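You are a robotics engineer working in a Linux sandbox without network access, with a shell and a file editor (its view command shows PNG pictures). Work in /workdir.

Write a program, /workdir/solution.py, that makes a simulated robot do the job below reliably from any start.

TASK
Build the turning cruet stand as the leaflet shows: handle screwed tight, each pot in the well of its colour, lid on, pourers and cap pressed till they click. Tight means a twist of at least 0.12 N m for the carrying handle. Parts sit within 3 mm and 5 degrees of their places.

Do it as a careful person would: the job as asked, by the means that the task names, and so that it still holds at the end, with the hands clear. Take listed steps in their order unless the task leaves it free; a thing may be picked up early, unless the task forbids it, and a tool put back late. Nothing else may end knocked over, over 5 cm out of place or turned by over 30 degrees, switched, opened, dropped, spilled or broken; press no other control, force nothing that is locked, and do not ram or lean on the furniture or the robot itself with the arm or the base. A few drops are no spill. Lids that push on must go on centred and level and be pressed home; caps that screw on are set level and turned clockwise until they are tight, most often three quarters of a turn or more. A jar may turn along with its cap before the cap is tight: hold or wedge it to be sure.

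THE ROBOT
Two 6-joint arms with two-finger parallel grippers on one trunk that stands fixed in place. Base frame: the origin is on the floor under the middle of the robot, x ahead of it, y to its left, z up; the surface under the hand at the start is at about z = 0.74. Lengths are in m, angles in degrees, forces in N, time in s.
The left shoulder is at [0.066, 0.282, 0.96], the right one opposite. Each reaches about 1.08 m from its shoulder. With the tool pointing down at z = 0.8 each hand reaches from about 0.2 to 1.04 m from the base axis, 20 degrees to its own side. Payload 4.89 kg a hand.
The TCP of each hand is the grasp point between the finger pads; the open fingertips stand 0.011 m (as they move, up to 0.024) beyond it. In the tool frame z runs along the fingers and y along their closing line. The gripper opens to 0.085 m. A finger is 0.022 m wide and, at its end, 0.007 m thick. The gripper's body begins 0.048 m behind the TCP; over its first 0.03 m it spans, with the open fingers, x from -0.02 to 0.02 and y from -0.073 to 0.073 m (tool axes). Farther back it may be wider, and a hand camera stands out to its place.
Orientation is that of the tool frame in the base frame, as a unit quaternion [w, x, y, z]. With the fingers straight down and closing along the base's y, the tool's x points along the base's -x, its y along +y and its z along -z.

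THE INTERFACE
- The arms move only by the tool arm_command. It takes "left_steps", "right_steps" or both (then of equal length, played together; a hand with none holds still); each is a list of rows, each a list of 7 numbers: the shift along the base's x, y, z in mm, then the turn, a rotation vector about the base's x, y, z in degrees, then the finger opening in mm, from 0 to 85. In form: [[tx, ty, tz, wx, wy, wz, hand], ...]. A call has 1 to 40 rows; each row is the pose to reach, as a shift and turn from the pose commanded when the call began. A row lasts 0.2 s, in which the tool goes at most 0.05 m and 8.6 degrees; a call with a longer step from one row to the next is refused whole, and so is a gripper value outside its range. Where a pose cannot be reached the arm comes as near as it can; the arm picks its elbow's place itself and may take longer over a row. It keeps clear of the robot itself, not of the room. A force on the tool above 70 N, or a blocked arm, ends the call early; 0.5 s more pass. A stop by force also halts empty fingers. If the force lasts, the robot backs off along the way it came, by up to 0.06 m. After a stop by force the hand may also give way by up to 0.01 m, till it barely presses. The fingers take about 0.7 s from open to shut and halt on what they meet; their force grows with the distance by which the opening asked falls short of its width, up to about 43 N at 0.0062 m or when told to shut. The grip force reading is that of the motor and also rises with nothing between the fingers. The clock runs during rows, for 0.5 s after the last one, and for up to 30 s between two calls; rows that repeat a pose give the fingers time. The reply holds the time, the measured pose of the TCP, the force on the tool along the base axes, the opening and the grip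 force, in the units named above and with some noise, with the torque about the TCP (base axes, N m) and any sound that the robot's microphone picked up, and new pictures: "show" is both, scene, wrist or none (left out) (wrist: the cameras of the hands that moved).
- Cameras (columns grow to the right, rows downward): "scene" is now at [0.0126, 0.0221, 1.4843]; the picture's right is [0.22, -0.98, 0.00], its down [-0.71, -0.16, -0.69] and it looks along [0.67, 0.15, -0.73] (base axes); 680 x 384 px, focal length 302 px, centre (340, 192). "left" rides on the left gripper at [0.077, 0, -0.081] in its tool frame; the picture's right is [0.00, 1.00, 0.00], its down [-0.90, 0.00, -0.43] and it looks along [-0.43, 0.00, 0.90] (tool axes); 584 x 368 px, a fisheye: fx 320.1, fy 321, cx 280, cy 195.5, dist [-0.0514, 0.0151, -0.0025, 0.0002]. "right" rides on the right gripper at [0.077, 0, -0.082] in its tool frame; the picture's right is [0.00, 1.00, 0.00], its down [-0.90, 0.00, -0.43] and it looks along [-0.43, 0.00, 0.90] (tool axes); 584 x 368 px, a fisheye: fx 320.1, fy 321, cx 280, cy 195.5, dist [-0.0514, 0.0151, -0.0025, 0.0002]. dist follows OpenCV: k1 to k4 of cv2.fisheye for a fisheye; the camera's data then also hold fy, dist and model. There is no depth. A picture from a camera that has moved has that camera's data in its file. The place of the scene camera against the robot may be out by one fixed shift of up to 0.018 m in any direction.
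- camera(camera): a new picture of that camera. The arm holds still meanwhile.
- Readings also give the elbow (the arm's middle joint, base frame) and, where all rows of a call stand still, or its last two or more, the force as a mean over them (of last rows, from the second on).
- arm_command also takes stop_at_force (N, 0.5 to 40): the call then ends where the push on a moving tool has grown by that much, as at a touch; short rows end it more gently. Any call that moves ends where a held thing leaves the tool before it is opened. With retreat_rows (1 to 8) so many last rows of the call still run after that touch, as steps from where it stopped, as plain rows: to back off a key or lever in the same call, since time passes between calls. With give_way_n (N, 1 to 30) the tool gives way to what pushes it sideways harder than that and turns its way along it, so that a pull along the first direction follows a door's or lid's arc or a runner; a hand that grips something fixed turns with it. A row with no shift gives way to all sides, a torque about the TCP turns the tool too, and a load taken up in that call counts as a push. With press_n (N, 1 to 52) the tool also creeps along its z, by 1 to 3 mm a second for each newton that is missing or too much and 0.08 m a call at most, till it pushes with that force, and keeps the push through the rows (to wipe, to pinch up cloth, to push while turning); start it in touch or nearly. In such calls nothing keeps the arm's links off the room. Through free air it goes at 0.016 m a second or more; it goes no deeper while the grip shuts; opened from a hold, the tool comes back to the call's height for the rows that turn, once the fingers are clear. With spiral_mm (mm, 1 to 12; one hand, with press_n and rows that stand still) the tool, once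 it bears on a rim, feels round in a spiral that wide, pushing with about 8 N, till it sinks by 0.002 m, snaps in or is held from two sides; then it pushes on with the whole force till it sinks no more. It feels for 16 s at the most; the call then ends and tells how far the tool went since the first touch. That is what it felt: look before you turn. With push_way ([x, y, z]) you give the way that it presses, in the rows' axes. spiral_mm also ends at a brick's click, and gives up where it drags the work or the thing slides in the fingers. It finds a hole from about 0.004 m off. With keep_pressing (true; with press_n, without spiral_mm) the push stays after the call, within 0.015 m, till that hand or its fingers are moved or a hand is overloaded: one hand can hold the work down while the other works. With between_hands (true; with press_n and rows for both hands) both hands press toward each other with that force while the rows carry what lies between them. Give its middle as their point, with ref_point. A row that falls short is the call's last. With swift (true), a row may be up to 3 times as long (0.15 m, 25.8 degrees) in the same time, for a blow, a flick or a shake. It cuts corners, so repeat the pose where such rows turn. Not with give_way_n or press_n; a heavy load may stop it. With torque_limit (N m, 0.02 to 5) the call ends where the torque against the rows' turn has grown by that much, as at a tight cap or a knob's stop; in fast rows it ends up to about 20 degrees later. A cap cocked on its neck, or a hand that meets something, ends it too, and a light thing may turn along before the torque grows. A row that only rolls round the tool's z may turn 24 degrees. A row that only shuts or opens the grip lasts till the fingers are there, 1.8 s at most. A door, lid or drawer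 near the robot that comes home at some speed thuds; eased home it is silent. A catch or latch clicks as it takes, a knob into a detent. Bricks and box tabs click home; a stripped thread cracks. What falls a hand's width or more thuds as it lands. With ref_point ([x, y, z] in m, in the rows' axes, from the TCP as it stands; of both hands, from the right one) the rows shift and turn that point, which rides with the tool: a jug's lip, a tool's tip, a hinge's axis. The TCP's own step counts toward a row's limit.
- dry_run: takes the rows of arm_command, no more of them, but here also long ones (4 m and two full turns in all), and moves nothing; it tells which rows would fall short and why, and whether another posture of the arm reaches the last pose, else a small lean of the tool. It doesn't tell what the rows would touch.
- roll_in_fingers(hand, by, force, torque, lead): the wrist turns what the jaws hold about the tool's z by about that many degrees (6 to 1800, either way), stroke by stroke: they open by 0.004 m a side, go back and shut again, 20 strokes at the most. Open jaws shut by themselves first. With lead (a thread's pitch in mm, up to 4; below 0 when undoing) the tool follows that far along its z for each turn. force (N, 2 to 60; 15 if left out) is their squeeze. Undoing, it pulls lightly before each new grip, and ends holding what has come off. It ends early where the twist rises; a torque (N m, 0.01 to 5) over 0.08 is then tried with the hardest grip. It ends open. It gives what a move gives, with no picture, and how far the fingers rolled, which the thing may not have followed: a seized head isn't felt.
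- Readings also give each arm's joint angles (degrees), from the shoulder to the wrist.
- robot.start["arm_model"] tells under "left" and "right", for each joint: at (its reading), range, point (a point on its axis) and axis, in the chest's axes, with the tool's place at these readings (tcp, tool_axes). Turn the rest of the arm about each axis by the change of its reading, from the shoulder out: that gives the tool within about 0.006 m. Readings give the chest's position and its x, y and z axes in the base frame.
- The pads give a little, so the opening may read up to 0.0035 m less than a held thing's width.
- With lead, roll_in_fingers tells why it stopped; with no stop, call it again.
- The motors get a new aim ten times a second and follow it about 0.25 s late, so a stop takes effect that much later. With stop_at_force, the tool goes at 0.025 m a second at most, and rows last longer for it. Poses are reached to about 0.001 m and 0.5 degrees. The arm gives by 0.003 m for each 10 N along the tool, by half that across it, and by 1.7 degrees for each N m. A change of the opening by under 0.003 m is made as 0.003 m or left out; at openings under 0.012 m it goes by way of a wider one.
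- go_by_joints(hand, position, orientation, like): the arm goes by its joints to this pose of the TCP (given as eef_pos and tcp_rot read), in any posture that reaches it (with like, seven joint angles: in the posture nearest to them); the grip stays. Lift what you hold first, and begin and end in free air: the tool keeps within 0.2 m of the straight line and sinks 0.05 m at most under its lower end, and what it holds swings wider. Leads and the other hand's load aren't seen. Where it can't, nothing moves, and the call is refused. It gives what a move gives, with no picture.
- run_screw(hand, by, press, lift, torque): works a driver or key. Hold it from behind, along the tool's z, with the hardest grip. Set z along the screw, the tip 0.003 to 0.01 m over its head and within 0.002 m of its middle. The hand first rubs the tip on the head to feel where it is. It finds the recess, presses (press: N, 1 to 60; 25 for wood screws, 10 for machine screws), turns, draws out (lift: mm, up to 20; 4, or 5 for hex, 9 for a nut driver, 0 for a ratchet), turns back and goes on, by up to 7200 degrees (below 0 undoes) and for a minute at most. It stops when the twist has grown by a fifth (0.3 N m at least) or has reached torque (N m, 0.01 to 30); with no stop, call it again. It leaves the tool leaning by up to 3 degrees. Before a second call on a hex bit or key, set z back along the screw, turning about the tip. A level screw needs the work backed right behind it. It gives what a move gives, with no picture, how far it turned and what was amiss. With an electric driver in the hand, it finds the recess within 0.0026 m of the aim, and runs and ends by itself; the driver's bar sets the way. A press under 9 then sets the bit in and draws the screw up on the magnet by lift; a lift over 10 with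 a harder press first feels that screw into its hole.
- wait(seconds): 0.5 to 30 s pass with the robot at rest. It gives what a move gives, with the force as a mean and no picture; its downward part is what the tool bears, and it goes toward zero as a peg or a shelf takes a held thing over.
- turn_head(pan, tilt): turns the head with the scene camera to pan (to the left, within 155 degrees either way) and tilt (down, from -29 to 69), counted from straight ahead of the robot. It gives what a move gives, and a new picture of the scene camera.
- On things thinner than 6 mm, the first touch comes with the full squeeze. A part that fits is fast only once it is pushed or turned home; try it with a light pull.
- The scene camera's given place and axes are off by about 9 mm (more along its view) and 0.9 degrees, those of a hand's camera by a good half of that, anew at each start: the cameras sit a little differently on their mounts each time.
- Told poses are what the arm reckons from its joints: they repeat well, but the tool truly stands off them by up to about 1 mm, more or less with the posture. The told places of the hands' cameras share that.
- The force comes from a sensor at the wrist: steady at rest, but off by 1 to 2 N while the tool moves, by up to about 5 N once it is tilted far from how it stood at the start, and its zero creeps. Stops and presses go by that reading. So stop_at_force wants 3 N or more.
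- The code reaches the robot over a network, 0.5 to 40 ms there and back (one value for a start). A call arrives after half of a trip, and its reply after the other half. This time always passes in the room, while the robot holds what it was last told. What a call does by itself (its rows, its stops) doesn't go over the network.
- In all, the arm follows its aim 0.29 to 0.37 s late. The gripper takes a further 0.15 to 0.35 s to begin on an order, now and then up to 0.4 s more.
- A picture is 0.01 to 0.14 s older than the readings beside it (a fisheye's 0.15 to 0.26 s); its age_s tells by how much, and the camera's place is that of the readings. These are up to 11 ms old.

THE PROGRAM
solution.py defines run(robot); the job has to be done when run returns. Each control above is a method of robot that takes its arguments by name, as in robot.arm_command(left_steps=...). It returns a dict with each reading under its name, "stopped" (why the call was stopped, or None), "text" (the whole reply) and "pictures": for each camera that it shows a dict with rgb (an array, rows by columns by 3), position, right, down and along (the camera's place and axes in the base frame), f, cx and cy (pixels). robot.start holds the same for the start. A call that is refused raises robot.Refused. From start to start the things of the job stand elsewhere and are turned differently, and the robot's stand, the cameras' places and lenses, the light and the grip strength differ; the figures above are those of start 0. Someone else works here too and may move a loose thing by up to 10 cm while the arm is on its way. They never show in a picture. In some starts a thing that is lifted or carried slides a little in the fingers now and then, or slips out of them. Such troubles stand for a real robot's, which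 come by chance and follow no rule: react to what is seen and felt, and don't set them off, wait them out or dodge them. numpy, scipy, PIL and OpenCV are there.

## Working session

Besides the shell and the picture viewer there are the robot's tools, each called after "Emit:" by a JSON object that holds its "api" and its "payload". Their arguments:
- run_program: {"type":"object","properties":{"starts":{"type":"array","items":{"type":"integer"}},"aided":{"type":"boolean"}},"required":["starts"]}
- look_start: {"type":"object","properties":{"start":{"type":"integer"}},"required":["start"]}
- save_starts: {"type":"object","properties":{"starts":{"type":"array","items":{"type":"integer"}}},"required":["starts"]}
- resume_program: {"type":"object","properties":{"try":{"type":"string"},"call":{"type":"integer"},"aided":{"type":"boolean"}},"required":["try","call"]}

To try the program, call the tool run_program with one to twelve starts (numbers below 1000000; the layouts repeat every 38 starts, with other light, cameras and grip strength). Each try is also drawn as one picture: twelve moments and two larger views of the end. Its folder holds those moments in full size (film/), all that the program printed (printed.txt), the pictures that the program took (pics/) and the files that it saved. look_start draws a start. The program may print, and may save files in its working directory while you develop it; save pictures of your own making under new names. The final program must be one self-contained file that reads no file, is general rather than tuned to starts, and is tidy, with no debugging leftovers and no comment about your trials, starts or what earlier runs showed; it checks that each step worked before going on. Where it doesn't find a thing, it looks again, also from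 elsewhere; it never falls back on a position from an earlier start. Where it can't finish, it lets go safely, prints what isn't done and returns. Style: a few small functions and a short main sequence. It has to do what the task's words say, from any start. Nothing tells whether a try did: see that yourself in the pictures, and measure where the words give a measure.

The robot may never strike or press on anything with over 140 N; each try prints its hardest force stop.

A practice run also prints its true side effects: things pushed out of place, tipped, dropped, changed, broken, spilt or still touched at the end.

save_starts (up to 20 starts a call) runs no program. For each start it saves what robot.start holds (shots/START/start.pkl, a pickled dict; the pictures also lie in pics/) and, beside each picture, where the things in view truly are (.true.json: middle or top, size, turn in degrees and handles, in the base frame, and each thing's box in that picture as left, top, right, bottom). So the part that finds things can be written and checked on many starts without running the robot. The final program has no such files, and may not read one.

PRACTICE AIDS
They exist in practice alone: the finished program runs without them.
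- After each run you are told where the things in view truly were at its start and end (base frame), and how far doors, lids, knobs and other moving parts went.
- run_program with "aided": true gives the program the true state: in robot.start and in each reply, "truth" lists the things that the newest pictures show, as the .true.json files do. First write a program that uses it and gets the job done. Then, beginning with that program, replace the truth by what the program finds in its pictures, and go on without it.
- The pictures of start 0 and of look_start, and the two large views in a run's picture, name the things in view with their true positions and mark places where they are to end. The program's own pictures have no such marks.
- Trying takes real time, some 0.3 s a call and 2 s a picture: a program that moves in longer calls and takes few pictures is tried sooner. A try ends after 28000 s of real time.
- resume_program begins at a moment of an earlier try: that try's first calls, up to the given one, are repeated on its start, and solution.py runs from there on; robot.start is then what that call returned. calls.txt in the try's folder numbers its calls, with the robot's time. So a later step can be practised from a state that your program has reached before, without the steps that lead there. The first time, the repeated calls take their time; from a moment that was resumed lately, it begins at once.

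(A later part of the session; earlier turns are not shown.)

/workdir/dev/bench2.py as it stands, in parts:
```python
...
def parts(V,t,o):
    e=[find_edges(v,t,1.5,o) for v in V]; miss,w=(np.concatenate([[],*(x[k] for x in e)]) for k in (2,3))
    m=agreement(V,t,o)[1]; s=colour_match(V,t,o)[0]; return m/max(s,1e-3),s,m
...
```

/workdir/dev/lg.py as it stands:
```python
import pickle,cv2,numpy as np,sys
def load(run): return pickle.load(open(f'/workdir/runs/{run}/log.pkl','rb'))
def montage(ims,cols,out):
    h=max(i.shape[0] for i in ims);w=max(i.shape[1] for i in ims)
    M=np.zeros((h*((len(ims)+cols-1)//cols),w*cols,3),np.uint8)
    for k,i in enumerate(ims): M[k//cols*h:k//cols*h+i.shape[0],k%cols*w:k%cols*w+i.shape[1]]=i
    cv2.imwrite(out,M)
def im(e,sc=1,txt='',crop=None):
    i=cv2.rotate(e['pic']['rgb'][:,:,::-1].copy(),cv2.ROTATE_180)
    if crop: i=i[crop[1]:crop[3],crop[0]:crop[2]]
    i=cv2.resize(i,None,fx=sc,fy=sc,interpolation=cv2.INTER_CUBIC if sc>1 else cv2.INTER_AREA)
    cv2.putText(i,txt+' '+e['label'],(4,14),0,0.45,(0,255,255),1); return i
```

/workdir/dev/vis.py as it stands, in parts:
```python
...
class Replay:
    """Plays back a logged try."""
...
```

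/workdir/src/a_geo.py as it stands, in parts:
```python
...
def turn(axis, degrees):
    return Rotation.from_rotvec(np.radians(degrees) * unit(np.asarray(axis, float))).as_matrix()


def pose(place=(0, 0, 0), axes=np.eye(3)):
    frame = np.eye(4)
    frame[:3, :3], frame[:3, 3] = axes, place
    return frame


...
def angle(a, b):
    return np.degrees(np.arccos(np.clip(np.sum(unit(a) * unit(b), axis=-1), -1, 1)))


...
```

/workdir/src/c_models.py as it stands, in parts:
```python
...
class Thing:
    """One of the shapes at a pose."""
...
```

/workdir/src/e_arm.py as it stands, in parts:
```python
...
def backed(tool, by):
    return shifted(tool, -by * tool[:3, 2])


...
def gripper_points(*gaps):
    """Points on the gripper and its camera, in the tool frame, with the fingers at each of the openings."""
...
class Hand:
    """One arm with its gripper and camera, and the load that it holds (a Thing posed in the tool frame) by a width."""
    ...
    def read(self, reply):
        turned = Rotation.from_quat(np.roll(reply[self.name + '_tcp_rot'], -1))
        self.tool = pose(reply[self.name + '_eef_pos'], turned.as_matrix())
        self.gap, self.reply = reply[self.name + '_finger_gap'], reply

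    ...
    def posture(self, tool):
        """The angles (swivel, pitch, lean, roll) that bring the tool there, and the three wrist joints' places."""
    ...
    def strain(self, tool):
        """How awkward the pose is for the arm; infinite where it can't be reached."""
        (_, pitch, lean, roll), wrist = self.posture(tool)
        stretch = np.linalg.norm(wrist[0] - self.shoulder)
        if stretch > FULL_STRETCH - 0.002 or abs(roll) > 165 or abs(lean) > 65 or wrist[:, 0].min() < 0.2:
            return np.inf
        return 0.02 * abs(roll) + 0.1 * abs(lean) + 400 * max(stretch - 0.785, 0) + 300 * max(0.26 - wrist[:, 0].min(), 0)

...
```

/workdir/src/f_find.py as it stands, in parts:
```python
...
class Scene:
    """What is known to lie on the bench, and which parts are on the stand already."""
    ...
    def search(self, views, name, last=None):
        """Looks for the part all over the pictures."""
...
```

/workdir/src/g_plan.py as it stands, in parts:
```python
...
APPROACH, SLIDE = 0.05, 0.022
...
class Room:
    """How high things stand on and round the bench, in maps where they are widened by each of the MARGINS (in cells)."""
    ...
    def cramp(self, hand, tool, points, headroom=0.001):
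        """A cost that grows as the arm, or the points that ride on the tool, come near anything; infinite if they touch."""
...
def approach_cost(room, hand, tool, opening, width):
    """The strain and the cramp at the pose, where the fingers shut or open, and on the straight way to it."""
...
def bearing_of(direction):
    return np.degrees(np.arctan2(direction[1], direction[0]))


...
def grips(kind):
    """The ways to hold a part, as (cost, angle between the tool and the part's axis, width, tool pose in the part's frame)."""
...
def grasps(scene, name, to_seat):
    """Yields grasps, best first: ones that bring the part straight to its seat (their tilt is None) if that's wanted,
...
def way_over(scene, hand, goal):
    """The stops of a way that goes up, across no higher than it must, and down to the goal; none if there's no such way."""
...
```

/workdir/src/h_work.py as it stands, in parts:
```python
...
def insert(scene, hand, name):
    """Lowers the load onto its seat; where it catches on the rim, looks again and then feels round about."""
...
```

Emit:
{"api": "run_program", "payload": {"starts": [179,181,182,183,184,185,187,188,190,201], "aided": true}}

```text
start 179: the program ran to its end; ended at 820 s after 320 calls; force stops 0; side effects: none; picture: runs/021_start179/film.png
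truly, at the start (base frame, m): iron foot middle [0.725, 0.188, 0.793], turned -90.0 degrees; bearing ring middle [0.593, 0.204, 0.757], turned -45.0 degrees; bamboo turntable middle [0.738, 0.413, 0.772], turned 110.0 degrees; soy sauce cruet middle [0.765, 0.051, 0.791], turned 42.0 degrees; vinegar cruet middle [0.862, -0.257, 0.762], turned -177.0 degrees; chilli pot middle [0.753, -0.08, 0.773], turned 11.0 degrees; chilli pot lid middle [0.683, 0.04, 0.767], turned 84.0 degrees; toothpick holder middle [0.911, -0.066, 0.756], turned 81.0 degrees; carrying handle middle [0.587, 0.428, 0.765], turned -157.0 degrees; steel pourer middle [0.831, 0.137, 0.764], turned 18.0 degrees; steel pourer middle [0.686, -0.18, 0.764], turned 27.0 degrees; toothpick cap middle [0.575, 0.054, 0.761], turned -19.0 degrees; yellow t-shirt middle [0.666, -0.312, 0.752], its own corners (two of the hem, then the upper outer ends) [[0.541, -0.241, 0.742], [0.554, -0.238, 0.752], [0.642, -0.322, 0.756], [0.647, -0.338, 0.745]], the middle of its top edge [0.568, -0.383, 0.749], 25% lying open; blue board middle [0.695, 0.188, 0.753], turned -90.0 degrees; cruet stand leaflet middle [0.969, 0.488, 0.873], turned -90.0 degrees
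truly, at the end (base frame, m): iron foot middle [0.725, 0.188, 0.793], turned -90.0 degrees; bamboo turntable middle [0.725, 0.189, 0.802], turned 83.0 degrees; soy sauce cruet middle [0.759, 0.144, 0.828], turned -168.0 degrees; vinegar cruet middle [0.77, 0.222, 0.828], turned 82.0 degrees; chilli pot middle [0.691, 0.232, 0.81], turned -3.0 degrees; chilli pot lid middle [0.693, 0.231, 0.839], turned 58.0 degrees; toothpick holder middle [0.681, 0.154, 0.818], turned -120.0 degrees; carrying handle middle [0.725, 0.188, 0.864], turned 157.0 degrees; steel pourer middle [0.759, 0.144, 0.876], turned -28.0 degrees; steel pourer middle [0.77, 0.222, 0.876], turned 42.0 degrees; toothpick cap middle [0.681, 0.154, 0.849], turned 35.0 degrees
The cruet stand is built.
calls 320 cpu 125

start 181: the program ran to its end; ended at 1011 s after 391 calls; force stops 0; side effects: none; picture: runs/021_start181/film.png
truly, at the start (base frame, m): iron foot middle [0.775, 0.138, 0.793], turned -90.0 degrees; bearing ring middle [0.899, 0.158, 0.757], turned 89.0 degrees; bamboo turntable middle [0.782, 0.437, 0.772], turned -44.0 degrees; soy sauce cruet middle [0.842, -0.087, 0.791], turned 38.0 degrees; vinegar cruet middle [0.984, 0.043, 0.762], turned -89.0 degrees; chilli pot middle [0.89, -0.171, 0.773], turned 83.0 degrees; chilli pot lid middle [0.77, -0.245, 0.762], turned -105.0 degrees; toothpick holder middle [0.659, 0.154, 0.781], turned -4.0 degrees; carrying handle middle [0.618, 0.345, 0.765], turned -12.0 degrees; steel pourer middle [0.729, 0.029, 0.764], turned 43.0 degrees; steel pourer middle [0.652, -0.175, 0.764], turned -8.0 degrees; toothpick cap middle [0.787, -0.014, 0.761], turned -30.0 degrees; blue board middle [0.745, 0.138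, 0.753], turned -90.0 degrees; yellow t-shirt middle [0.716, -0.362, 0.752], its own corners (two of the hem, then the upper outer ends) [[0.591, -0.291, 0.742], [0.604, -0.288, 0.752], [0.692, -0.372, 0.756], [0.697, -0.388, 0.745]], the middle of its top edge [0.618, -0.433, 0.749], 25% lying open
truly, at the end (base frame, m): iron foot middle [0.775, 0.138, 0.793], turned -90.0 degrees; bamboo turntable middle [0.775, 0.137, 0.802], turned -74.0 degrees; soy sauce cruet middle [0.726, 0.164, 0.828], turned 12.0 degrees; vinegar cruet middle [0.747, 0.087, 0.828], turned -56.0 degrees; chilli pot middle [0.823, 0.11, 0.81], turned -92.0 degrees; chilli pot lid middle [0.822, 0.109, 0.839], turned 170.0 degrees; toothpick holder middle [0.802, 0.185, 0.818], turned -116.0 degrees; carrying handle middle [0.775, 0.138, 0.864], turned -176.0 degrees; steel pourer middle [0.726, 0.164, 0.876], turned -174.0 degrees; steel pourer middle [0.747, 0.087, 0.876], turned -45.0 degrees; toothpick cap middle [0.802, 0.185, 0.849], turned -133.0 degrees
While at the pot: the pot did not stay where it was put.
The cruet stand is built.
calls 391 cpu 145

start 182: the program ran to its end; ended at 934 s after 349 calls; force stops 0; side effects: none; picture: runs/021_start182/film.png
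truly, at the start (base frame, m): iron foot middle [0.675, 0.238, 0.793], turned -90.0 degrees; bearing ring middle [0.522, 0.254, 0.757], turned -48.0 degrees; bamboo turntable middle [0.691, 0.569, 0.772], turned 82.0 degrees; soy sauce cruet middle [0.652, 0.009, 0.791], turned -98.0 degrees; vinegar cruet middle [0.791, 0.01, 0.791], turned 73.0 degrees; chilli pot middle [0.574, -0.076, 0.773], turned -91.0 degrees; chilli pot lid middle [0.51, 0.075, 0.767], turned -75.0 degrees; toothpick holder middle [0.756, -0.088, 0.781], turned -97.0 degrees; carrying handle middle [0.519, 0.45, 0.765], turned -5.0 degrees; steel pourer middle [0.61, 0.112, 0.764], turned 17.0 degrees; steel pourer middle [0.837, 0.09, 0.752], turned -56.0 degrees; toothpick cap middle [0.799, 0.28, 0.761], turned -129.0 degrees; yellow t-shirt middle [0.616, -0.262, 0.752], its own corners (two of the hem, then the upper outer ends) [[0.491, -0.191, 0.742], [0.504, -0.188, 0.752], [0.592, -0.272, 0.756], [0.597, -0.288, 0.745]], the middle of its top edge [0.518, -0.333, 0.749], 25% lying open; blue board middle [0.645, 0.238, 0.753], turned -90.0 degrees; cruet stand leaflet middle [0.919, 0.538, 0.873], turned -90.0 degrees
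truly, at the end (base frame, m): iron foot middle [0.675, 0.238, 0.793], turned -90.0 degrees; bamboo turntable middle [0.675, 0.238, 0.802], turned 55.0 degrees; soy sauce cruet middle [0.685, 0.184, 0.828], turned 34.0 degrees; vinegar cruet middle [0.73, 0.248, 0.828], turned -69.0 degrees; chilli pot middle [0.666, 0.293, 0.81], turned -134.0 degrees; chilli pot lid middle [0.666, 0.294, 0.839], turned -132.0 degrees; toothpick holder middle [0.621, 0.23, 0.818], turned 166.0 degrees; carrying handle middle [0.675, 0.238, 0.864], turned 36.0 degrees; steel pourer middle [0.685, 0.184, 0.876], turned -2.0 degrees; steel pourer middle [0.73, 0.248, 0.876], turned 121.0 degrees; toothpick cap middle [0.621, 0.23, 0.849], turned -128.0 degrees
While at the holder: the holder is no longer where it was.
The cruet stand is built.
calls 349 cpu 200

start 183: the program ran to its end; ended at 932 s after 359 calls; force stops 0; side effects: none; picture: runs/021_start183/film.png
truly, at the start (base frame, m): iron foot middle [0.772, 0.166, 0.793], turned -23.0 degrees; bearing ring middle [0.623, 0.229, 0.757], turned -90.0 degrees; bamboo turntable middle [0.744, 0.508, 0.772], turned 117.0 degrees; soy sauce cruet middle [0.882, -0.007, 0.791], turned 50.0 degrees; vinegar cruet middle [0.737, -0.021, 0.791], turned -4.0 degrees; chilli pot middle [0.909, -0.154, 0.769], turned -153.0 degrees; chilli pot lid middle [0.807, -0.071, 0.767], turned 160.0 degrees; toothpick holder middle [0.949, -0.078, 0.756], turned -88.0 degrees; carrying handle middle [0.585, 0.323, 0.765], turned -123.0 degrees; steel pourer middle [0.687, -0.162, 0.764], turned 16.0 degrees; steel pourer middle [0.834, -0.145, 0.764], turned -20.0 degrees; toothpick cap middle [0.671,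 -0.074, 0.761], turned -106.0 degrees; yellow t-shirt middle [0.716, -0.312, 0.752], its own corners (two of the hem, then the upper outer ends) [[0.591, -0.241, 0.742], [0.604, -0.238, 0.752], [0.692, -0.322, 0.756], [0.697, -0.338, 0.745]], the middle of its top edge [0.618, -0.383, 0.749], 25% lying open; blue board middle [0.728, 0.169, 0.753], turned -90.0 degrees
truly, at the end (base frame, m): iron foot middle [0.772, 0.166, 0.793], turned -23.0 degrees; bamboo turntable middle [0.772, 0.167, 0.802], turned 85.0 degrees; soy sauce cruet middle [0.807, 0.124, 0.828], turned -167.0 degrees; vinegar cruet middle [0.814, 0.202, 0.828], turned -122.0 degrees; chilli pot middle [0.736, 0.21, 0.81], turned -149.0 degrees; chilli pot lid middle [0.736, 0.21, 0.839], turned 136.0 degrees; toothpick holder middle [0.73, 0.132, 0.818], turned -54.0 degrees; carrying handle middle [0.772, 0.166, 0.864], turned 138.0 degrees; steel pourer middle [0.814, 0.202, 0.876], turned 64.0 degrees; steel pourer middle [0.807, 0.124, 0.876], turned 136.0 degrees; toothpick cap middle [0.73, 0.132, 0.849], turned -3.0 degrees
While at the turntable: a part has slipped.
The cruet stand is built.
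calls 359 cpu 127

start 184: the program ran to its end; ended at 1721 s after 676 calls; force stops 0; side effects: none; picture: runs/021_start184/film.png
truly, at the start (base frame, m): iron foot middle [0.749, 0.046, 0.793], turned 176.0 degrees; bearing ring middle [0.708, -0.084, 0.757], turned 68.0 degrees; bamboo turntable middle [0.805, 0.293, 0.772], turned -90.0 degrees; soy sauce cruet middle [0.717, -0.307, 0.791], turned 18.0 degrees; vinegar cruet middle [0.902, -0.047, 0.791], turned 97.0 degrees; chilli pot middle [0.87, -0.223, 0.773], turned -179.0 degrees; chilli pot lid middle [0.808, -0.291, 0.767], turned 21.0 degrees; toothpick holder middle [0.854, -0.165, 0.781], turned 173.0 degrees; carrying handle middle [0.651, 0.308, 0.765], turned 178.0 degrees; steel pourer middle [0.781, -0.076, 0.764], turned -83.0 degrees; steel pourer middle [0.866, -0.345, 0.752], turned -4.0 degrees; toothpick cap middle [0.728, -0.152, 0.761], turned -92.0 degrees; yellow t-shirt middle [0.716, -0.461, 0.752], its own corners (two of the hem, then the upper outer ends) [[0.591, -0.39, 0.742], [0.604, -0.387, 0.752], [0.692, -0.472, 0.756], [0.697, -0.488, 0.745]], the middle of its top edge [0.619, -0.533, 0.749], 25% lying open; blue board middle [0.745, 0.038, 0.753], turned -90.0 degrees
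truly, at the end (base frame, m): iron foot middle [0.751, 0.043, 0.793], turned 176.0 degrees; bamboo turntable middle [0.75, 0.043, 0.802], turned -138.0 degrees; soy sauce cruet middle [0.754, 0.097, 0.828], turned -40.0 degrees; vinegar cruet middle [0.695, 0.046, 0.828], turned 100.0 degrees; chilli pot middle [0.747, -0.014, 0.81], turned -44.0 degrees; chilli pot lid middle [0.809, -0.292, 0.767], turned 21.0 degrees; toothpick holder middle [0.806, 0.038, 0.819], turned 29.0 degrees; carrying handle middle [0.751, 0.043, 0.864], turned 139.0 degrees; steel pourer middle [0.695, 0.046, 0.876], turned -141.0 degrees; steel pourer middle [0.754, 0.097, 0.877], turned 165.0 degrees; toothpick cap middle [0.729, -0.153, 0.761], turned -92.0 degrees
While at the holder: the holder is no longer where it was.
While at the pourer 2: the pourer 2 is not home.
While at the pourer 2: the pourer 2 is not home.
While at the pourer 2: the pourer 2 is not home.
While at the pourer 2: the pourer 2 is not home.
While at the pourer 2: the pourer 2 is not home.
While at the pourer 2: the pourer 2 is not home.
While at the pourer 2: the pourer 2 is not home.
While at the pourer 2: the pourer 2 is not home.
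While at the pourer 2: the pourer 2 is not home.
While at the pourer 2: the pourer 2 is not home.
Not done: pourer 2, lid, cap
calls 676 cpu 210

start 185: the program ran to its end; ended at 1460 s after 526 calls; force stops 0; side effects: none; picture: runs/021_start185/film.png
truly, at the start (base frame, m): iron foot middle [0.661, -0.006, 0.793], turned -173.0 degrees; bearing ring middle [0.511, -0.053, 0.757], turned -16.0 degrees; bamboo turntable middle [0.677, 0.312, 0.772], turned 179.0 degrees; soy sauce cruet middle [0.675, -0.345, 0.791], turned -115.0 degrees; vinegar cruet middle [0.485, -0.143, 0.791], turned -129.0 degrees; chilli pot middle [0.599, -0.331, 0.773], turned -140.0 degrees; chilli pot lid middle [0.536, 0.036, 0.767], turned -15.0 degrees; toothpick holder middle [0.619, -0.13, 0.781], turned -16.0 degrees; carrying handle middle [0.557, 0.272, 0.765], turned -53.0 degrees; steel pourer middle [0.6, -0.182, 0.764], turned -40.0 degrees; steel pourer middle [0.794, -0.024, 0.764], turned 178.0 degrees; toothpick cap middle [0.572, -0.236, 0.761], turned -106.0 degrees; yellow t-shirt middle [0.616, -0.462, 0.752], its own corners (two of the hem, then the upper outer ends) [[0.491, -0.391, 0.742], [0.504, -0.388, 0.752], [0.592, -0.472, 0.756], [0.597, -0.488, 0.745]], the middle of its top edge [0.518, -0.533, 0.749], 25% lying open; cruet stand leaflet middle [0.919, 0.338, 0.873], turned -90.0 degrees; blue board middle [0.636, 0.024, 0.753], turned -90.0 degrees
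truly, at the end (base frame, m): iron foot middle [0.661, -0.006, 0.793], turned -173.0 degrees; bamboo turntable middle [0.661, -0.006, 0.802], turned 144.0 degrees; soy sauce cruet middle [0.716, 0.002, 0.828], turned 72.0 degrees; vinegar cruet middle [0.652, 0.049, 0.828], turned 134.0 degrees; chilli pot middle [0.606, -0.015, 0.81], turned -124.0 degrees; chilli pot lid middle [0.772, -0.396, 0.754], turned 20.0 degrees; toothpick holder middle [0.669, -0.061, 0.819], turned 65.0 degrees; carrying handle middle [0.661, -0.006, 0.864], turned 128.0 degrees; steel pourer middle [0.652, 0.049, 0.876], turned 95.0 degrees; steel pourer middle [0.716, 0.002, 0.876], turned 96.0 degrees; toothpick cap middle [0.572, -0.236, 0.761], turned -106.0 degrees; yellow t-shirt middle [0.616, -0.462, 0.752], its own corners (two of the hem, then the upper outer ends) [[0.491, -0.391, 0.742], [0.504, -0.388, 0.752], [0.592, -0.472, 0.756], [0.597, -0.488, 0.745]], the middle of its top edge [0.518, -0.533, 0.749], 25% lying open
While at the turntable: a part has slipped.
While at the turntable: a part has slipped.
While at the soy: a part has slipped.
While at the lid: there is no way to grip the lid.
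While at the lid: there is no way to grip the lid.
While at the lid: there is no way to grip the lid.
While at the lid: there is no way to grip the lid.
While at the lid: there is no way to grip the lid.
While at the lid: there is no way to grip the lid.
While at the lid: there is no way to grip the lid.
While at the lid: there is no way to grip the lid.
While at the lid: there is no way to grip the lid.
While at the lid: there is no way to grip the lid.
While at the lid: there is no way to grip the lid.
While at the lid: there is no way to grip the lid.
Not done: lid, cap
calls 526 cpu 209

start 187: the program ran to its end; ended at 834 s after 329 calls; force stops 0; side effects: none; picture: runs/021_start187/film.png
truly, at the start (base frame, m): iron foot middle [0.725, 0.138, 0.793], turned -90.0 degrees; bearing ring middle [0.579, 0.173, 0.757], turned -136.0 degrees; bamboo turntable middle [0.667, 0.409, 0.772], turned 89.0 degrees; soy sauce cruet middle [0.853, -0.199, 0.791], turned -159.0 degrees; vinegar cruet middle [0.625, -0.178, 0.791], turned 150.0 degrees; chilli pot middle [0.877, -0.058, 0.769], turned -94.0 degrees; chilli pot lid middle [0.775, -0.246, 0.761], turned -91.0 degrees; toothpick holder middle [0.841, 0.056, 0.781], turned 156.0 degrees; carrying handle middle [0.525, 0.291, 0.761], turned -139.0 degrees; steel pourer middle [0.832, 0.154, 0.764], turned 0.0 degrees; steel pourer middle [0.574, -0.036, 0.765], turned 0.0 degrees; toothpick cap middle [0.581, 0.022, 0.761], turned -70.0 degrees; blue board middle [0.695, 0.138, 0.753], turned -90.0 degrees; yellow t-shirt middle [0.666, -0.362, 0.752], its own corners (two of the hem, then the upper outer ends) [[0.541, -0.291, 0.742], [0.554, -0.288, 0.752], [0.642, -0.372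, 0.756], [0.647, -0.388, 0.745]], the middle of its top edge [0.568, -0.433, 0.749], 25% lying open
truly, at the end (base frame, m): iron foot middle [0.725, 0.138, 0.793], turned -90.0 degrees; bamboo turntable middle [0.725, 0.139, 0.802], turned 69.0 degrees; soy sauce cruet middle [0.748, 0.088, 0.828], turned -16.0 degrees; vinegar cruet middle [0.776, 0.161, 0.828], turned 32.0 degrees; chilli pot middle [0.702, 0.189, 0.81], turned -123.0 degrees; chilli pot lid middle [0.702, 0.19, 0.839], turned -26.0 degrees; toothpick holder middle [0.675, 0.116, 0.818], turned -162.0 degrees; carrying handle middle [0.725, 0.138, 0.864], turned -132.0 degrees; steel pourer middle [0.748, 0.088, 0.876], turned -21.0 degrees; steel pourer middle [0.776, 0.161, 0.876], turned -15.0 degrees; toothpick cap middle [0.675, 0.116, 0.849], turned -32.0 degrees; yellow t-shirt middle [0.666, -0.362, 0.752], its own corners (two of the hem, then the upper outer ends) [[0.541, -0.291, 0.742], [0.554, -0.288, 0.752], [0.642, -0.372, 0.756], [0.647, -0.388, 0.745]], the middle of its top edge [0.568, -0.433, 0.749], 25% lying open
The cruet stand is built.
calls 329 cpu 130

start 188: the program ran to its end; ended at 817 s after 316 calls; force stops 0; side effects: none; picture: runs/021_start188/film.png
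truly, at the start (base frame, m): iron foot middle [0.695, 0.263, 0.793], turned -69.0 degrees; bearing ring middle [0.528, 0.263, 0.757], turned 152.0 degrees; bamboo turntable middle [0.616, 0.544, 0.772], turned -177.0 degrees; soy sauce cruet middle [0.722, 0.122, 0.791], turned -112.0 degrees; vinegar cruet middle [0.797, 0.043, 0.791], turned 1.0 degrees; chilli pot middle [0.642, 0.032, 0.773], turned -66.0 degrees; chilli pot lid middle [0.829, -0.14, 0.761], turned 110.0 degrees; toothpick holder middle [0.615, 0.127, 0.781], turned 124.0 degrees; carrying handle middle [0.577, 0.4, 0.765], turned 12.0 degrees; steel pourer middle [0.67, -0.094, 0.764], turned 25.0 degrees; steel pourer middle [0.751, -0.007, 0.765], turned -71.0 degrees; toothpick cap middle [0.51, 0.083, 0.761], turned -127.0 degrees; blue board middle [0.645, 0.238, 0.753], turned -90.0 degrees; yellow t-shirt middle [0.616, -0.262, 0.752], its own corners (two of the hem, then the upper outer ends) [[0.491, -0.191, 0.742], [0.504, -0.188, 0.752], [0.592, -0.272, 0.756], [0.597, -0.288, 0.745]], the middle of its top edge [0.518, -0.333, 0.749], 25% lying open; cruet stand leaflet middle [0.919, 0.538, 0.873], turned -90.0 degrees
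truly, at the end (base frame, m): iron foot middle [0.695, 0.263, 0.793], turned -69.0 degrees; bamboo turntable middle [0.694, 0.263, 0.802], turned 164.0 degrees; soy sauce cruet middle [0.743, 0.291, 0.828], turned 112.0 degrees; vinegar cruet middle [0.667, 0.311, 0.828], turned -44.0 degrees; chilli pot middle [0.646, 0.237, 0.81], turned -8.0 degrees; chilli pot lid middle [0.646, 0.237, 0.839], turned -120.0 degrees; toothpick holder middle [0.722, 0.215, 0.818], turned -94.0 degrees; carrying handle middle [0.695, 0.263, 0.864], turned -145.0 degrees; steel pourer middle [0.743, 0.291, 0.876], turned 42.0 degrees; steel pourer middle [0.667, 0.311, 0.876], turned -161.0 degrees; toothpick cap middle [0.722, 0.215, 0.849], turned 15.0 degrees
While at the soy: the soy is no longer where it was.
The cruet stand is built.
calls 316 cpu 127

start 190: the program ran to its end; ended at 1013 s after 252 calls; force stops 0; side effects: none; picture: runs/021_start190/film.png
truly, at the start (base frame, m): iron foot middle [0.729, 0.167, 0.793], turned 88.0 degrees; bearing ring middle [0.585, 0.251, 0.757], turned 156.0 degrees; bamboo turntable middle [0.662, 0.481, 0.772], turned -180.0 degrees; soy sauce cruet middle [0.795, -0.115, 0.791], turned 27.0 degrees; vinegar cruet middle [0.863, -0.018, 0.762], turned 88.0 degrees; chilli pot middle [0.709, -0.131, 0.773], turned 21.0 degrees; chilli pot lid middle [0.664, 0.015, 0.767], turned 171.0 degrees; toothpick holder middle [0.63, -0.128, 0.781], turned -3.0 degrees; carrying handle middle [0.484, 0.417, 0.765], turned -10.0 degrees; steel pourer middle [0.584, 0.173, 0.764], turned -35.0 degrees; steel pourer middle [0.564, -0.056, 0.764], turned 6.0 degrees; toothpick cap middle [0.566, 0.111, 0.761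], turned -17.0 degrees; blue board middle [0.628, 0.205, 0.753], turned -90.0 degrees; yellow t-shirt middle [0.616, -0.262, 0.752], its own corners (two of the hem, then the upper outer ends) [[0.491, -0.191, 0.742], [0.504, -0.188, 0.752], [0.592, -0.272, 0.756], [0.597, -0.288, 0.745]], the middle of its top edge [0.518, -0.333, 0.749], 25% lying open; cruet stand leaflet middle [0.918, 0.54, 0.873], turned -90.0 degrees
truly, at the end (base frame, m): iron foot middle [0.729, 0.167, 0.793], turned 88.0 degrees; bamboo turntable middle [0.728, 0.166, 0.802], turned 141.0 degrees; soy sauce cruet middle [0.795, -0.115, 0.791], turned 27.0 degrees; vinegar cruet middle [0.863, -0.018, 0.762], turned 88.0 degrees; chilli pot middle [0.709, -0.131, 0.773], turned 21.0 degrees; chilli pot lid middle [0.664, 0.015, 0.767], turned 171.0 degrees; toothpick holder middle [0.63, -0.128, 0.781], turned -3.0 degrees; carrying handle middle [0.485, 0.422, 0.765], turned 63.0 degrees; steel pourer middle [0.585, 0.172, 0.764], turned -44.0 degrees; steel pourer middle [0.573, -0.055, 0.765], turned 9.0 degrees; toothpick cap middle [0.566, 0.111, 0.761], turned -17.0 degrees
While at the handle: there is no way to grip the handle.
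While at the handle: there is no way to grip the handle.
While at the handle: there is no way to grip the handle.
While at the handle: there is no way to grip the handle.
While at the handle: there is no way to grip the handle.
While at the handle: there is no way to grip the handle.
While at the handle: there is no way to grip the handle.
While at the handle: there is no way to grip the handle.
While at the handle: there is no way to grip the handle.
While at the handle: there is no way to grip the handle.
While at the handle: there is no way to grip the handle.
While at the handle: there is no way to grip the handle.
Not done: handle, holder, pot, vinegar, soy, pourer, pourer 2, lid, cap
calls 252 cpu 411

start 201: the program ran to its end; ended at 929 s after 357 calls; force stops 0; side effects: none; picture: runs/021_start201/film.png
truly, at the start (base frame, m): iron foot middle [0.774, 0.104, 0.793], turned -90.0 degrees; bearing ring middle [0.623, 0.178, 0.757], turned -26.0 degrees; bamboo turntable middle [0.76, 0.356, 0.772], turned 104.0 degrees; soy sauce cruet middle [0.695, -0.229, 0.791], turned -170.0 degrees; vinegar cruet middle [0.9, -0.103, 0.791], turned -159.0 degrees; chilli pot middle [0.849, -0.279, 0.769], turned -120.0 degrees; chilli pot lid middle [0.75, -0.144, 0.767], turned -147.0 degrees; toothpick holder middle [0.618, -0.08, 0.781], turned 144.0 degrees; carrying handle middle [0.606, 0.249, 0.765], turned 37.0 degrees; steel pourer middle [0.63, 0.035, 0.764], turned 2.0 degrees; steel pourer middle [0.816, 0.002, 0.764], turned 60.0 degrees; toothpick cap middle [0.742, -0.017, 0.761], turned -170.0 degrees; yellow t-shirt middle [0.716, -0.412, 0.752], its own corners (two of the hem, then the upper outer ends) [[0.591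, -0.341, 0.742], [0.604, -0.338, 0.752], [0.692, -0.422, 0.756], [0.697, -0.438, 0.745]], the middle of its top edge [0.618, -0.483, 0.749], 25% lying open; blue board middle [0.744, 0.104, 0.753], turned -90.0 degrees
truly, at the end (base frame, m): iron foot middle [0.774, 0.104, 0.793], turned -90.0 degrees; bamboo turntable middle [0.773, 0.104, 0.802], turned 89.0 degrees; soy sauce cruet middle [0.812, 0.064, 0.828], turned -13.0 degrees; vinegar cruet middle [0.813, 0.142, 0.828], turned 113.0 degrees; chilli pot middle [0.734, 0.144, 0.81], turned -43.0 degrees; chilli pot lid middle [0.734, 0.144, 0.839], turned -159.0 degrees; toothpick holder middle [0.733, 0.066, 0.818], turned -140.0 degrees; carrying handle middle [0.774, 0.104, 0.864], turned -178.0 degrees; steel pourer middle [0.813, 0.142, 0.876], turned 28.0 degrees; steel pourer middle [0.812, 0.064, 0.876], turned -134.0 degrees; toothpick cap middle [0.733, 0.066, 0.849], turned -128.0 degrees
While at the turntable: the cap is no longer where it was.
The cruet stand is built.
calls 357 cpu 145
```

```bash
cd /workdir; grep -n "grasp pourer" runs/021_start184/trace.txt | head -8 | cut -c1-110; awk '/grasp pourer.*tilt None/{c++} c>=1&&c<=3' runs/021_start184/trace.txt | grep -v "^stock" | cut -c1-150 | head -62
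```

```text
11:[39 t132] grasp pourer right slant 0 lean 90 open 41.0 w 25.0 tilt 90
117:[265 t752] grasp pourer right slant 40 lean 50 open 41.0 w 25.0 tilt 0
125:[282 t788] grasp pourer left slant 0 lean 0 open 41.0 w 25.0 tilt None
136:[303 t833] grasp pourer 2 right slant 15 lean 90 open 41.0 w 25.0 tilt 90
144:[319 t865] grasp pourer 2 right slant 40 lean 50 open 41.0 w 25.0 tilt 0
152:[337 t906] grasp pourer 2 left slant 0 lean 0 open 41.0 w 25.0 tilt None
168:[378 t1006] grasp pourer 2 left slant 0 lean 0 open 41.0 w 25.0 tilt None
180:[413 t1090] grasp pourer 2 left slant 0 lean 0 open 41.0 w 25.0 tilt None
[282 t788] grasp pourer left slant 0 lean 0 open 41.0 w 25.0 tilt None
  track pourer 285 0.75 [604.5, -241.5, 770.0] d 2.6  err[0.5, 0.5, 0.0]/0
  feel 286 left 0 err [0.3, 0.1, -0.1] F [0.8, -0.9, 0.4]
  shut gap 24.8 err [0.3, 0.2, -0.1] F [0.9, -1.0, 0.7]
  feel 291 left 0 err [-0.2, 0.4, -0.1] F [0.5, -0.7, 0.3]
  load 292 21 0.56 moved [0.0, 0.2, 0.0] 0.0  err[-0.3, 0.3, 0.0]/0
  track turntable 292 0.66 [748.9, 45.9, 801.9] d 0.4  err[-0.1, -0.1, -0.1]/0
  feel 293 left 8.0 err [0.2, 0.7, 0.0] F [0.1, -1.0, 0.6]
  call 294 {'press_n': 14} None [] [696.7, 25.7, 893.2] [-2.6, -1.8, 13.4]
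  call 295 {'press_n': 22} None [] [696.0, 24.8, 892.1] [-3.9, -2.4, 20.6]
  call 296 {'press_n': 30} None ['heard: snap'] [696.0, 24.9, 888.7] [-5.8, -2.8, 28.6]
[303 t833] grasp pourer 2 right slant 15 lean 90 open 41.0 w 25.0 tilt 90
  track pourer 2 306 0.58 [866.0, -345.8, 752.5] d 1.0  err[0.0, -0.8, 0.5]/0
  feel 307 left 0 err [-1.3, -0.1, 0.4] F [-0.7, -0.7, -0.4]
  shut gap 24.8 err [-1.3, -0.1, 0.4] F [-0.6, -0.7, -0.2]
  feel 312 left 0 err [-0.7, -0.3, -0.2] F [-0.3, -0.5, -0.4]
  load 313 22 0.49 moved [-1.1, -0.0, -0.3] 0.6  err[0.6, 0.1, 0.7]/-0
  feel 314 left 10.3 err [-0.8, -0.0, 0.0] F [-0.2, -0.6, 0.4]
  track pourer 2 317 0.53 [627.5, -247.9, 764.5] d 5.6  err[0.5, 0.1, -0.5]/0
[319 t865] grasp pourer 2 right slant 40 lean 50 open 41.0 w 25.0 tilt 0
  track pourer 2 322 0.69 [627.3, -248.0, 764.5] d 0.3  err[0.3, 0.0, -0.5]/0
  feel 323 left 0 err [-0.4, -0.4, 0.2] F [0.1, 0.5, 1.4]
  shut gap 24.8 err [-0.4, -0.4, 0.3] F [0.0, 0.7, 1.6]
  feel 328 left 0 err [-1.1, -0.4, 0.3] F [-0.5, -2.2, -0.6]
  load 329 22 0.52 moved [-0.1, -0.0, -0.1] 0.5  err[0.3, -0.2, 0.5]/-0
  feel 330 left 10.1 err [-1.3, 0.1, 0.0] F [-0.4, -1.9, 0.3]
  track pourer 2 334 0.75 [605.3, -241.5, 770.0] d 0.0  err[1.3, 0.5, 0.0]/0
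[337 t906] grasp pourer 2 left slant 0 lean 0 open 41.0 w 25.0 tilt None
  track pourer 2 340 0.82 [604.2, -241.1, 770.0] d 1.2  err[0.2, 0.9, 0.0]/0
  feel 341 left 0 err [0.0, 0.2, 0.0] F [0.8, -1.3, 0.5]
  shut gap 24.8 err [0.0, 0.2, 0.0] F [0.7, -1.1, 0.4]
  feel 346 left 0 err [-0.3, 0.4, -0.0] F [1.5, -0.6, 0.4]
  load 347 21 0.54 moved [0.0, 0.2, 0.0] 0.0  err[0.0, 0.4, 0.1]/-1
  track turntable 347 0.75 [750.0, 46.2, 801.9] d 1.2  err[0.0, 0.2, -0.1]/0
  feel 348 left 8.0 err [0.2, 0.1, 0.0] F [0.2, -0.9, 1.8]
  call 349 {'press_n': 14} None [] [728.7, 98.7, 893.3] [-1.4, 0.9, 12.6]
  call 350 {'press_n': 22} None [] [729.1, 99.3, 892.5] [-1.7, 3.8, 21.6]
  call 351 {'press_n': 30} None [] [729.2, 99.3, 888.9] [-3.7, 4.1, 27.9]
  call 352 {'press_n': 38} None [] [729.5, 99.4, 888.6] [-5.0, 5.5, 37.6]
  call 353 {'press_n': 46} None [] [729.6, 99.4, 888.2] [-4.6, 5.9, 44.9]
  call 354 {'press_n': 52} None [] [730.0, 99.3, 888.1] [-5.5, 6.6, 53.0]
!! TROUBLE the pourer 2 is not home
[378 t1006] grasp pourer 2 left slant 0 lean 0 open 41.0 w 25.0 tilt None
  track pourer 2 381 0.92 [732.0, 97.6, 876.2] d 0.6  err[-0.0, 0.6, -0.8]/0
  feel 382 left 0 err [-0.8, -0.0, -0.2] F [0.3, -0.2, 0.8]
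  shut gap 24.4 err [-0.8, -0.0, -0.1] F [0.3, -0.2, 1.0]
  call 384 {'press_n': 14} None [] [731.9, 98.2, 892.2] [-1.4, 2.3, 13.4]
  call 385 {'press_n': 22} None [] [731.8, 98.9, 891.4] [-2.0, 4.5, 21.7]
  call 386 {'press_n': 30} None [] [732.0, 99.3, 889.1] [-3.5, 6.0, 29.6]
  call 387 {'press_n': 38} None [] [732.1, 99.6, 888.7] [-4.7, 6.7, 39.2]
  call 388 {'press_n': 46} None [] [732.6, 99.9, 888.4] [-5.6, 7.5, 44.9]
  call 389 {'press_n': 52} None [] [732.8, 99.8, 888.4] [-5.7, 9.9, 50.8]
!! TROUBLE the pourer 2 is not home
```

```bash
cd /workdir
python - <<'E'
import re
for run in ('021_start185','021_start190'):
    print('==',run); n=0
    for l in open(f'runs/{run}/trace.txt'):
        if l.startswith('stock'):
            m=re.search(r'(lid:\S+ \S+ \S+ err\S+ \S+ \S+)' if '185' in run else r'(handle:\S+ \S+ \S+ err\S+ \S+ \S+)',l); print('stock',m and m.group(1))
        elif 'grasp lid' in l or 'TROUBLE' in l or 'thud' in l or ('190' in run and ('grasp' in l or 'unreach' in l)) or 'grasp turn' in l: print(l[:130].rstrip())
        else: continue
        n+=1
        if n>(22 if '185' in run else 8): break
E
```

```text
== 021_start185
stock lid:[536.9, 36.4, 767.0]/0 err[0.9, 0.4, -0.0]/0
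!! TROUBLE a part has slipped
stock lid:[536.8, 36.3, 767.0]/0 err[0.8, 0.3, -0.0]/0
[83 t225] grasp lid right slant 0 lean 0 open 32.0 w 16.0 tilt 0
!! TROUBLE a part has slipped
stock lid:[771.2, -396.1, 753.6]/133 err[-0.8, -0.1, -0.4]/0
[114 t308] grasp turntable left slant 0 lean 0 open 48.0 w 32.0 tilt None
!! TROUBLE a part has slipped
stock lid:[771.4, -395.9, 753.6]/133 err[-0.6, 0.1, -0.4]/0
[327 t890] grasp lid None
!! TROUBLE there is no way to grip the lid
stock lid:[771.2, -395.8, 753.6]/133 err[-0.8, 0.2, -0.4]/0
[345 t940] grasp lid None
!! TROUBLE there is no way to grip the lid
stock lid:[771.4, -395.9, 753.6]/133 err[-0.6, 0.1, -0.4]/0
[363 t990] grasp lid None
!! TROUBLE there is no way to grip the lid
stock lid:[771.1, -395.6, 753.6]/133 err[-0.9, 0.4, -0.4]/0
[381 t1042] grasp lid None
!! TROUBLE there is no way to grip the lid
stock lid:[771.4, -395.9, 753.6]/133 err[-0.6, 0.1, -0.4]/0
[399 t1093] grasp lid None
!! TROUBLE there is no way to grip the lid
== 021_start190
stock handle:[484.7, 416.7, 764.1]/84 err[0.7, -0.3, -0.9]/0
[22 t84] grasp ring left slant 0 lean 0 open 68.0 w 52.0 tilt None
[38 t116] grasp turntable left slant 0 lean 0 open 48.0 w 32.0 tilt None
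[54 t155] grasp handle None
!! TROUBLE there is no way to grip the handle
stock handle:[485.8, 421.7, 764.1]/84 err[0.8, -0.3, -0.9]/0
[71 t217] grasp handle None
!! TROUBLE there is no way to grip the handle
stock handle:[486.1, 421.4, 764.1]/84 err[1.1, -0.6, -0.9]/0
```

```bash
cd /workdir/dev; cat > scn.py <<'E'
"""scene_at(run, nth): the scene as it stood after the nth stock of a dev try (from fits.pkl)"""
from vis import *
def scene_at(run,k,mounted=()):
    r=Replay(run); H=[Hand(r,n) for n in('left','right')]
    for h in H: h.aim=h.tool=h.home
    F=pickle.load(open(f'/workdir/runs/{run}/fits.pkl','rb')); meta=next(f for f in F if f['what']=='scene')
    S=Scene(H,Thing('board',meta['board'])); S.leaflet.frame=meta['leaflet']; S.cloth=meta['cloth']
    f=[f for f in F if f['ks'] and f['ks'][0]<=k and f['what']!='load'][-1]
    for kind,frame in [(f['kind'],f['frame'])]+f['others']:
        if kind!='socket': S.parts[kind if kind not in S.parts else 'pourer 2']=Thing(kind,frame)
    S.mounted=list(mounted); return S
E
cat > /tmp/t.py <<'E'
import sys; sys.path.insert(0,'/workdir/dev')
from scn import *
from collections import Counter
S=scene_at('021_start190',70,['ring','turntable']); p=S.parts['handle']; print(list(S.parts),p.middle,p.tilt,bearing_of(p.axis),S.board.middle)
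G=list(itertools.islice(grasps(S,'handle',True),40)); print(len(G))
for g in G[:6]: print(g.hand.name,g.tool[:3,3],angle(g.tool[:3,2],-Z).round(),g.tilt,len(way_over(S,g.hand,backed(g.tool,APPROACH))))
room=Room(S,'handle'); axes=turn(Z,bearing_of(p.axis))@turn(Y,p.tilt); C=Counter()
for (c,lean,w,grip),spin,h in itertools.product(grips('handle'),range(0,360,15),S.hands):
    tool=pose(p.frame[:3,3],axes@turn(Z,spin))@grip; slant=angle(tool[:3,2],-Z)
    if slant<68 and abs(tool[2,1])<.6:
        s=h.strain(tool); (sw,pi,le,ro),wr=h.posture(tool)
        why='strain '+('roll' if abs(ro)>165 else 'lean' if abs(le)>65 else 'x' if wr[:,0].min()<.2 else 'far') if s==np.inf else 'cramp' if room.cramp(h,tool,gripper_points(w+.008,w))==np.inf else 'appr' if approach_cost(room,h,tool,w+.008,w)==np.inf else 'ok'
        C[h.name,lean,why]+=1
for k in sorted(C): print(k,C[k],end='; ')
E
timeout 500 python /tmp/t.py
```

```text
['pourer', 'turntable', 'foot', 'soy', 'vinegar', 'pot', 'holder', 'handle', 'lid', 'cap', 'ring', 'pourer 2'] [0.486 0.422 0.764] 84.01694712643274 168.72971556900922 [0.628 0.205 0.752]
40
right [0.451 0.429 0.779] 34.0 0 0
right [0.448 0.429 0.782] 34.0 0 0
right [0.45  0.425 0.783] 28.0 0 0
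right [0.455 0.428 0.782] 34.0 0 0
right [0.451 0.429 0.779] 34.0 0 0
right [0.455 0.423 0.785] 28.0 0 0
('left', 20, 'strain lean') 18; ('left', 20, 'strain x') 72; ('left', 30, 'strain x') 90; ('left', 40, 'strain x') 90; ('left', 50, 'strain x') 90; ('left', 60, 'appr') 40; ('left', 60, 'cramp') 22; ('left', 60, 'ok') 6; ('left', 60, 'strain x') 12; ('left', 70, 'cramp') 28; ('left', 70, 'ok') 52; ('left', 80, 'cramp') 32; ('left', 80, 'ok') 48; ('left', 90, 'cramp') 28; ('left', 90, 'ok') 27; ('left', 90, 'strain roll') 5; ('left', 100, 'appr') 2; ('left', 100, 'cramp') 30; ('left', 100, 'ok') 22; ('left', 100, 'strain roll') 6; ('left', 110, 'cramp') 38; ('left', 110, 'ok') 26; ('left', 110, 'strain roll') 16; ('left', 120, 'cramp') 41; ('left', 120, 'ok') 23; ('left', 120, 'strain roll') 16; ('left', 130, 'appr') 6; ('left', 130, 'cramp') 49; ('left', 130, 'ok') 17; ('left', 130, 'strain roll') 18; ('left', 140, 'cramp') 58; ('left', 140, 'ok') 14; ('left', 140, 'strain roll') 18; ('left', 150, 'cramp') 29; ('left', 150, 'ok') 7; ('left', 150, 'strain roll') 18; ('right', 20, 'strain far') 14; ('right', 20, 'strain lean') 18; ('right', 20, 'strain x') 58; ('right', 30, 'appr') 22; ('right', 30, 'cramp') 32; ('right', 30, 'strain far') 36; ('right', 40, 'appr') 16; ('right', 40, 'cramp') 8; ('right', 40, 'ok') 30; ('right', 40, 'strain far') 36; ('right', 50, 'cramp') 6; ('right', 50, 'ok') 48; ('right', 50, 'strain far') 36; ('right', 60, 'appr') 6; ('right', 60, 'cramp') 6; ('right', 60, 'ok') 30; ('right', 60, 'strain far') 38; ('right', 70, 'cramp') 10; ('right', 70, 'ok') 22; ('right', 70, 'strain far') 48; ('right', 80, 'cramp') 14; ('right', 80, 'ok') 18; ('right', 80, 'strain far') 48; ('right', 90, 'cramp') 14; ('right', 90, 'ok') 10; ('right', 90, 'strain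 far') 36; ('right', 100, 'cramp') 14; ('right', 100, 'ok') 10; ('right', 100, 'strain far') 36; ('right', 110, 'cramp') 20; ('right', 110, 'ok') 12; ('right', 110, 'strain far') 48; ('right', 120, 'cramp') 12; ('right', 120, 'ok') 4; ('right', 120, 'strain far') 64; ('right', 130, 'cramp') 17; ('right', 130, 'ok') 1; ('right', 130, 'strain far') 72; ('right', 140, 'strain far') 90; ('right', 150, 'strain far') 54; 
```

```bash
cd /workdir/dev
cat > /tmp/t.py <<'E'
import sys,glob; sys.path.insert(0,'/workdir/dev')
from lg import *
import numpy as np
for p in sorted(glob.glob('/workdir/runs/0[12]*/trace.txt')):
    tx=open(p).read()
    if 'slipped' not in tx: continue
    run=p.split('/')[-2]; L=load(run); shut={}
    G=[(int(l[1:].split()[0]),l.split()[3]) for l in tx.split('\n') if l.startswith('[') and ' grasp ' in l]
    for k,(n,kw,d) in enumerate(L):
        if n!='arm_command' or 'refused' in d: continue
        h='left' if 'left_steps' in kw else 'right'; r=kw[h+'_steps']
        if r[-1][6]==0 and h not in shut: shut[h]=(k,d['time_s'],np.array(d[h+'_eef_pos']),d[h+'_finger_gap'])
        elif r[-1][6]>0: shut.pop(h,None)
        elif h in shut and shut[h] and d[h+'_finger_gap']<shut[h][3]-.004:
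            k0,t0,p0,g0=shut[h]; q=np.array(d[h+'_eef_pos'])-p0
            print(run[4:],[g for kk,g in G if kk<=k][-1],'call+',k-k0,'dt %.1f'%(d['time_s']-t0),'across %.0f up %.0f'%(1000*np.hypot(*q[:2]),1000*q[2]),'rows',len(r),'stop' if d['stopped'] else ''); shut[h]=None
    del L
E
timeout 500 python /tmp/t.py
```

```text
start2 holder call+ 2 dt 1.9 across 0 up 20 rows 5 
start2 turntable call+ 3 dt 3.3 across 0 up 108 rows 17 stop
start122 ring call+ 3 dt 3.7 across 21 up 111 rows 11 stop
start124 cap call+ 3 dt 5.9 across 159 up 51 rows 33 stop
start126 handle call+ 3 dt 3.3 across 1 up 81 rows 35 stop
start133 lid call+ 3 dt 4.8 across 198 up 100 rows 17 stop
start126 soy call+ 3 dt 3.8 across 0 up 135 rows 23 stop
start161 pourer call+ 3 dt 6.8 across 431 up 147 rows 24 stop
start161 pourer call+ 5 dt 10.0 across 87 up 9 rows 15 stop
start161 pourer call+ 3 dt 3.5 across 1 up 145 rows 30 stop
start161 lid call+ 2 dt 1.8 across 0 up 20 rows 5 stop
start172 pourer call+ 3 dt 4.5 across 79 up 145 rows 34 stop
start183 turntable call+ 3 dt 4.1 across 59 up 133 rows 17 stop
start185 holder call+ 3 dt 4.0 across 107 up 47 rows 9 stop
start185 lid call+ 3 dt 6.1 across 366 up 70 rows 19 stop
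start185 soy call+ 3 dt 4.2 across 25 up 144 rows 35 stop
```

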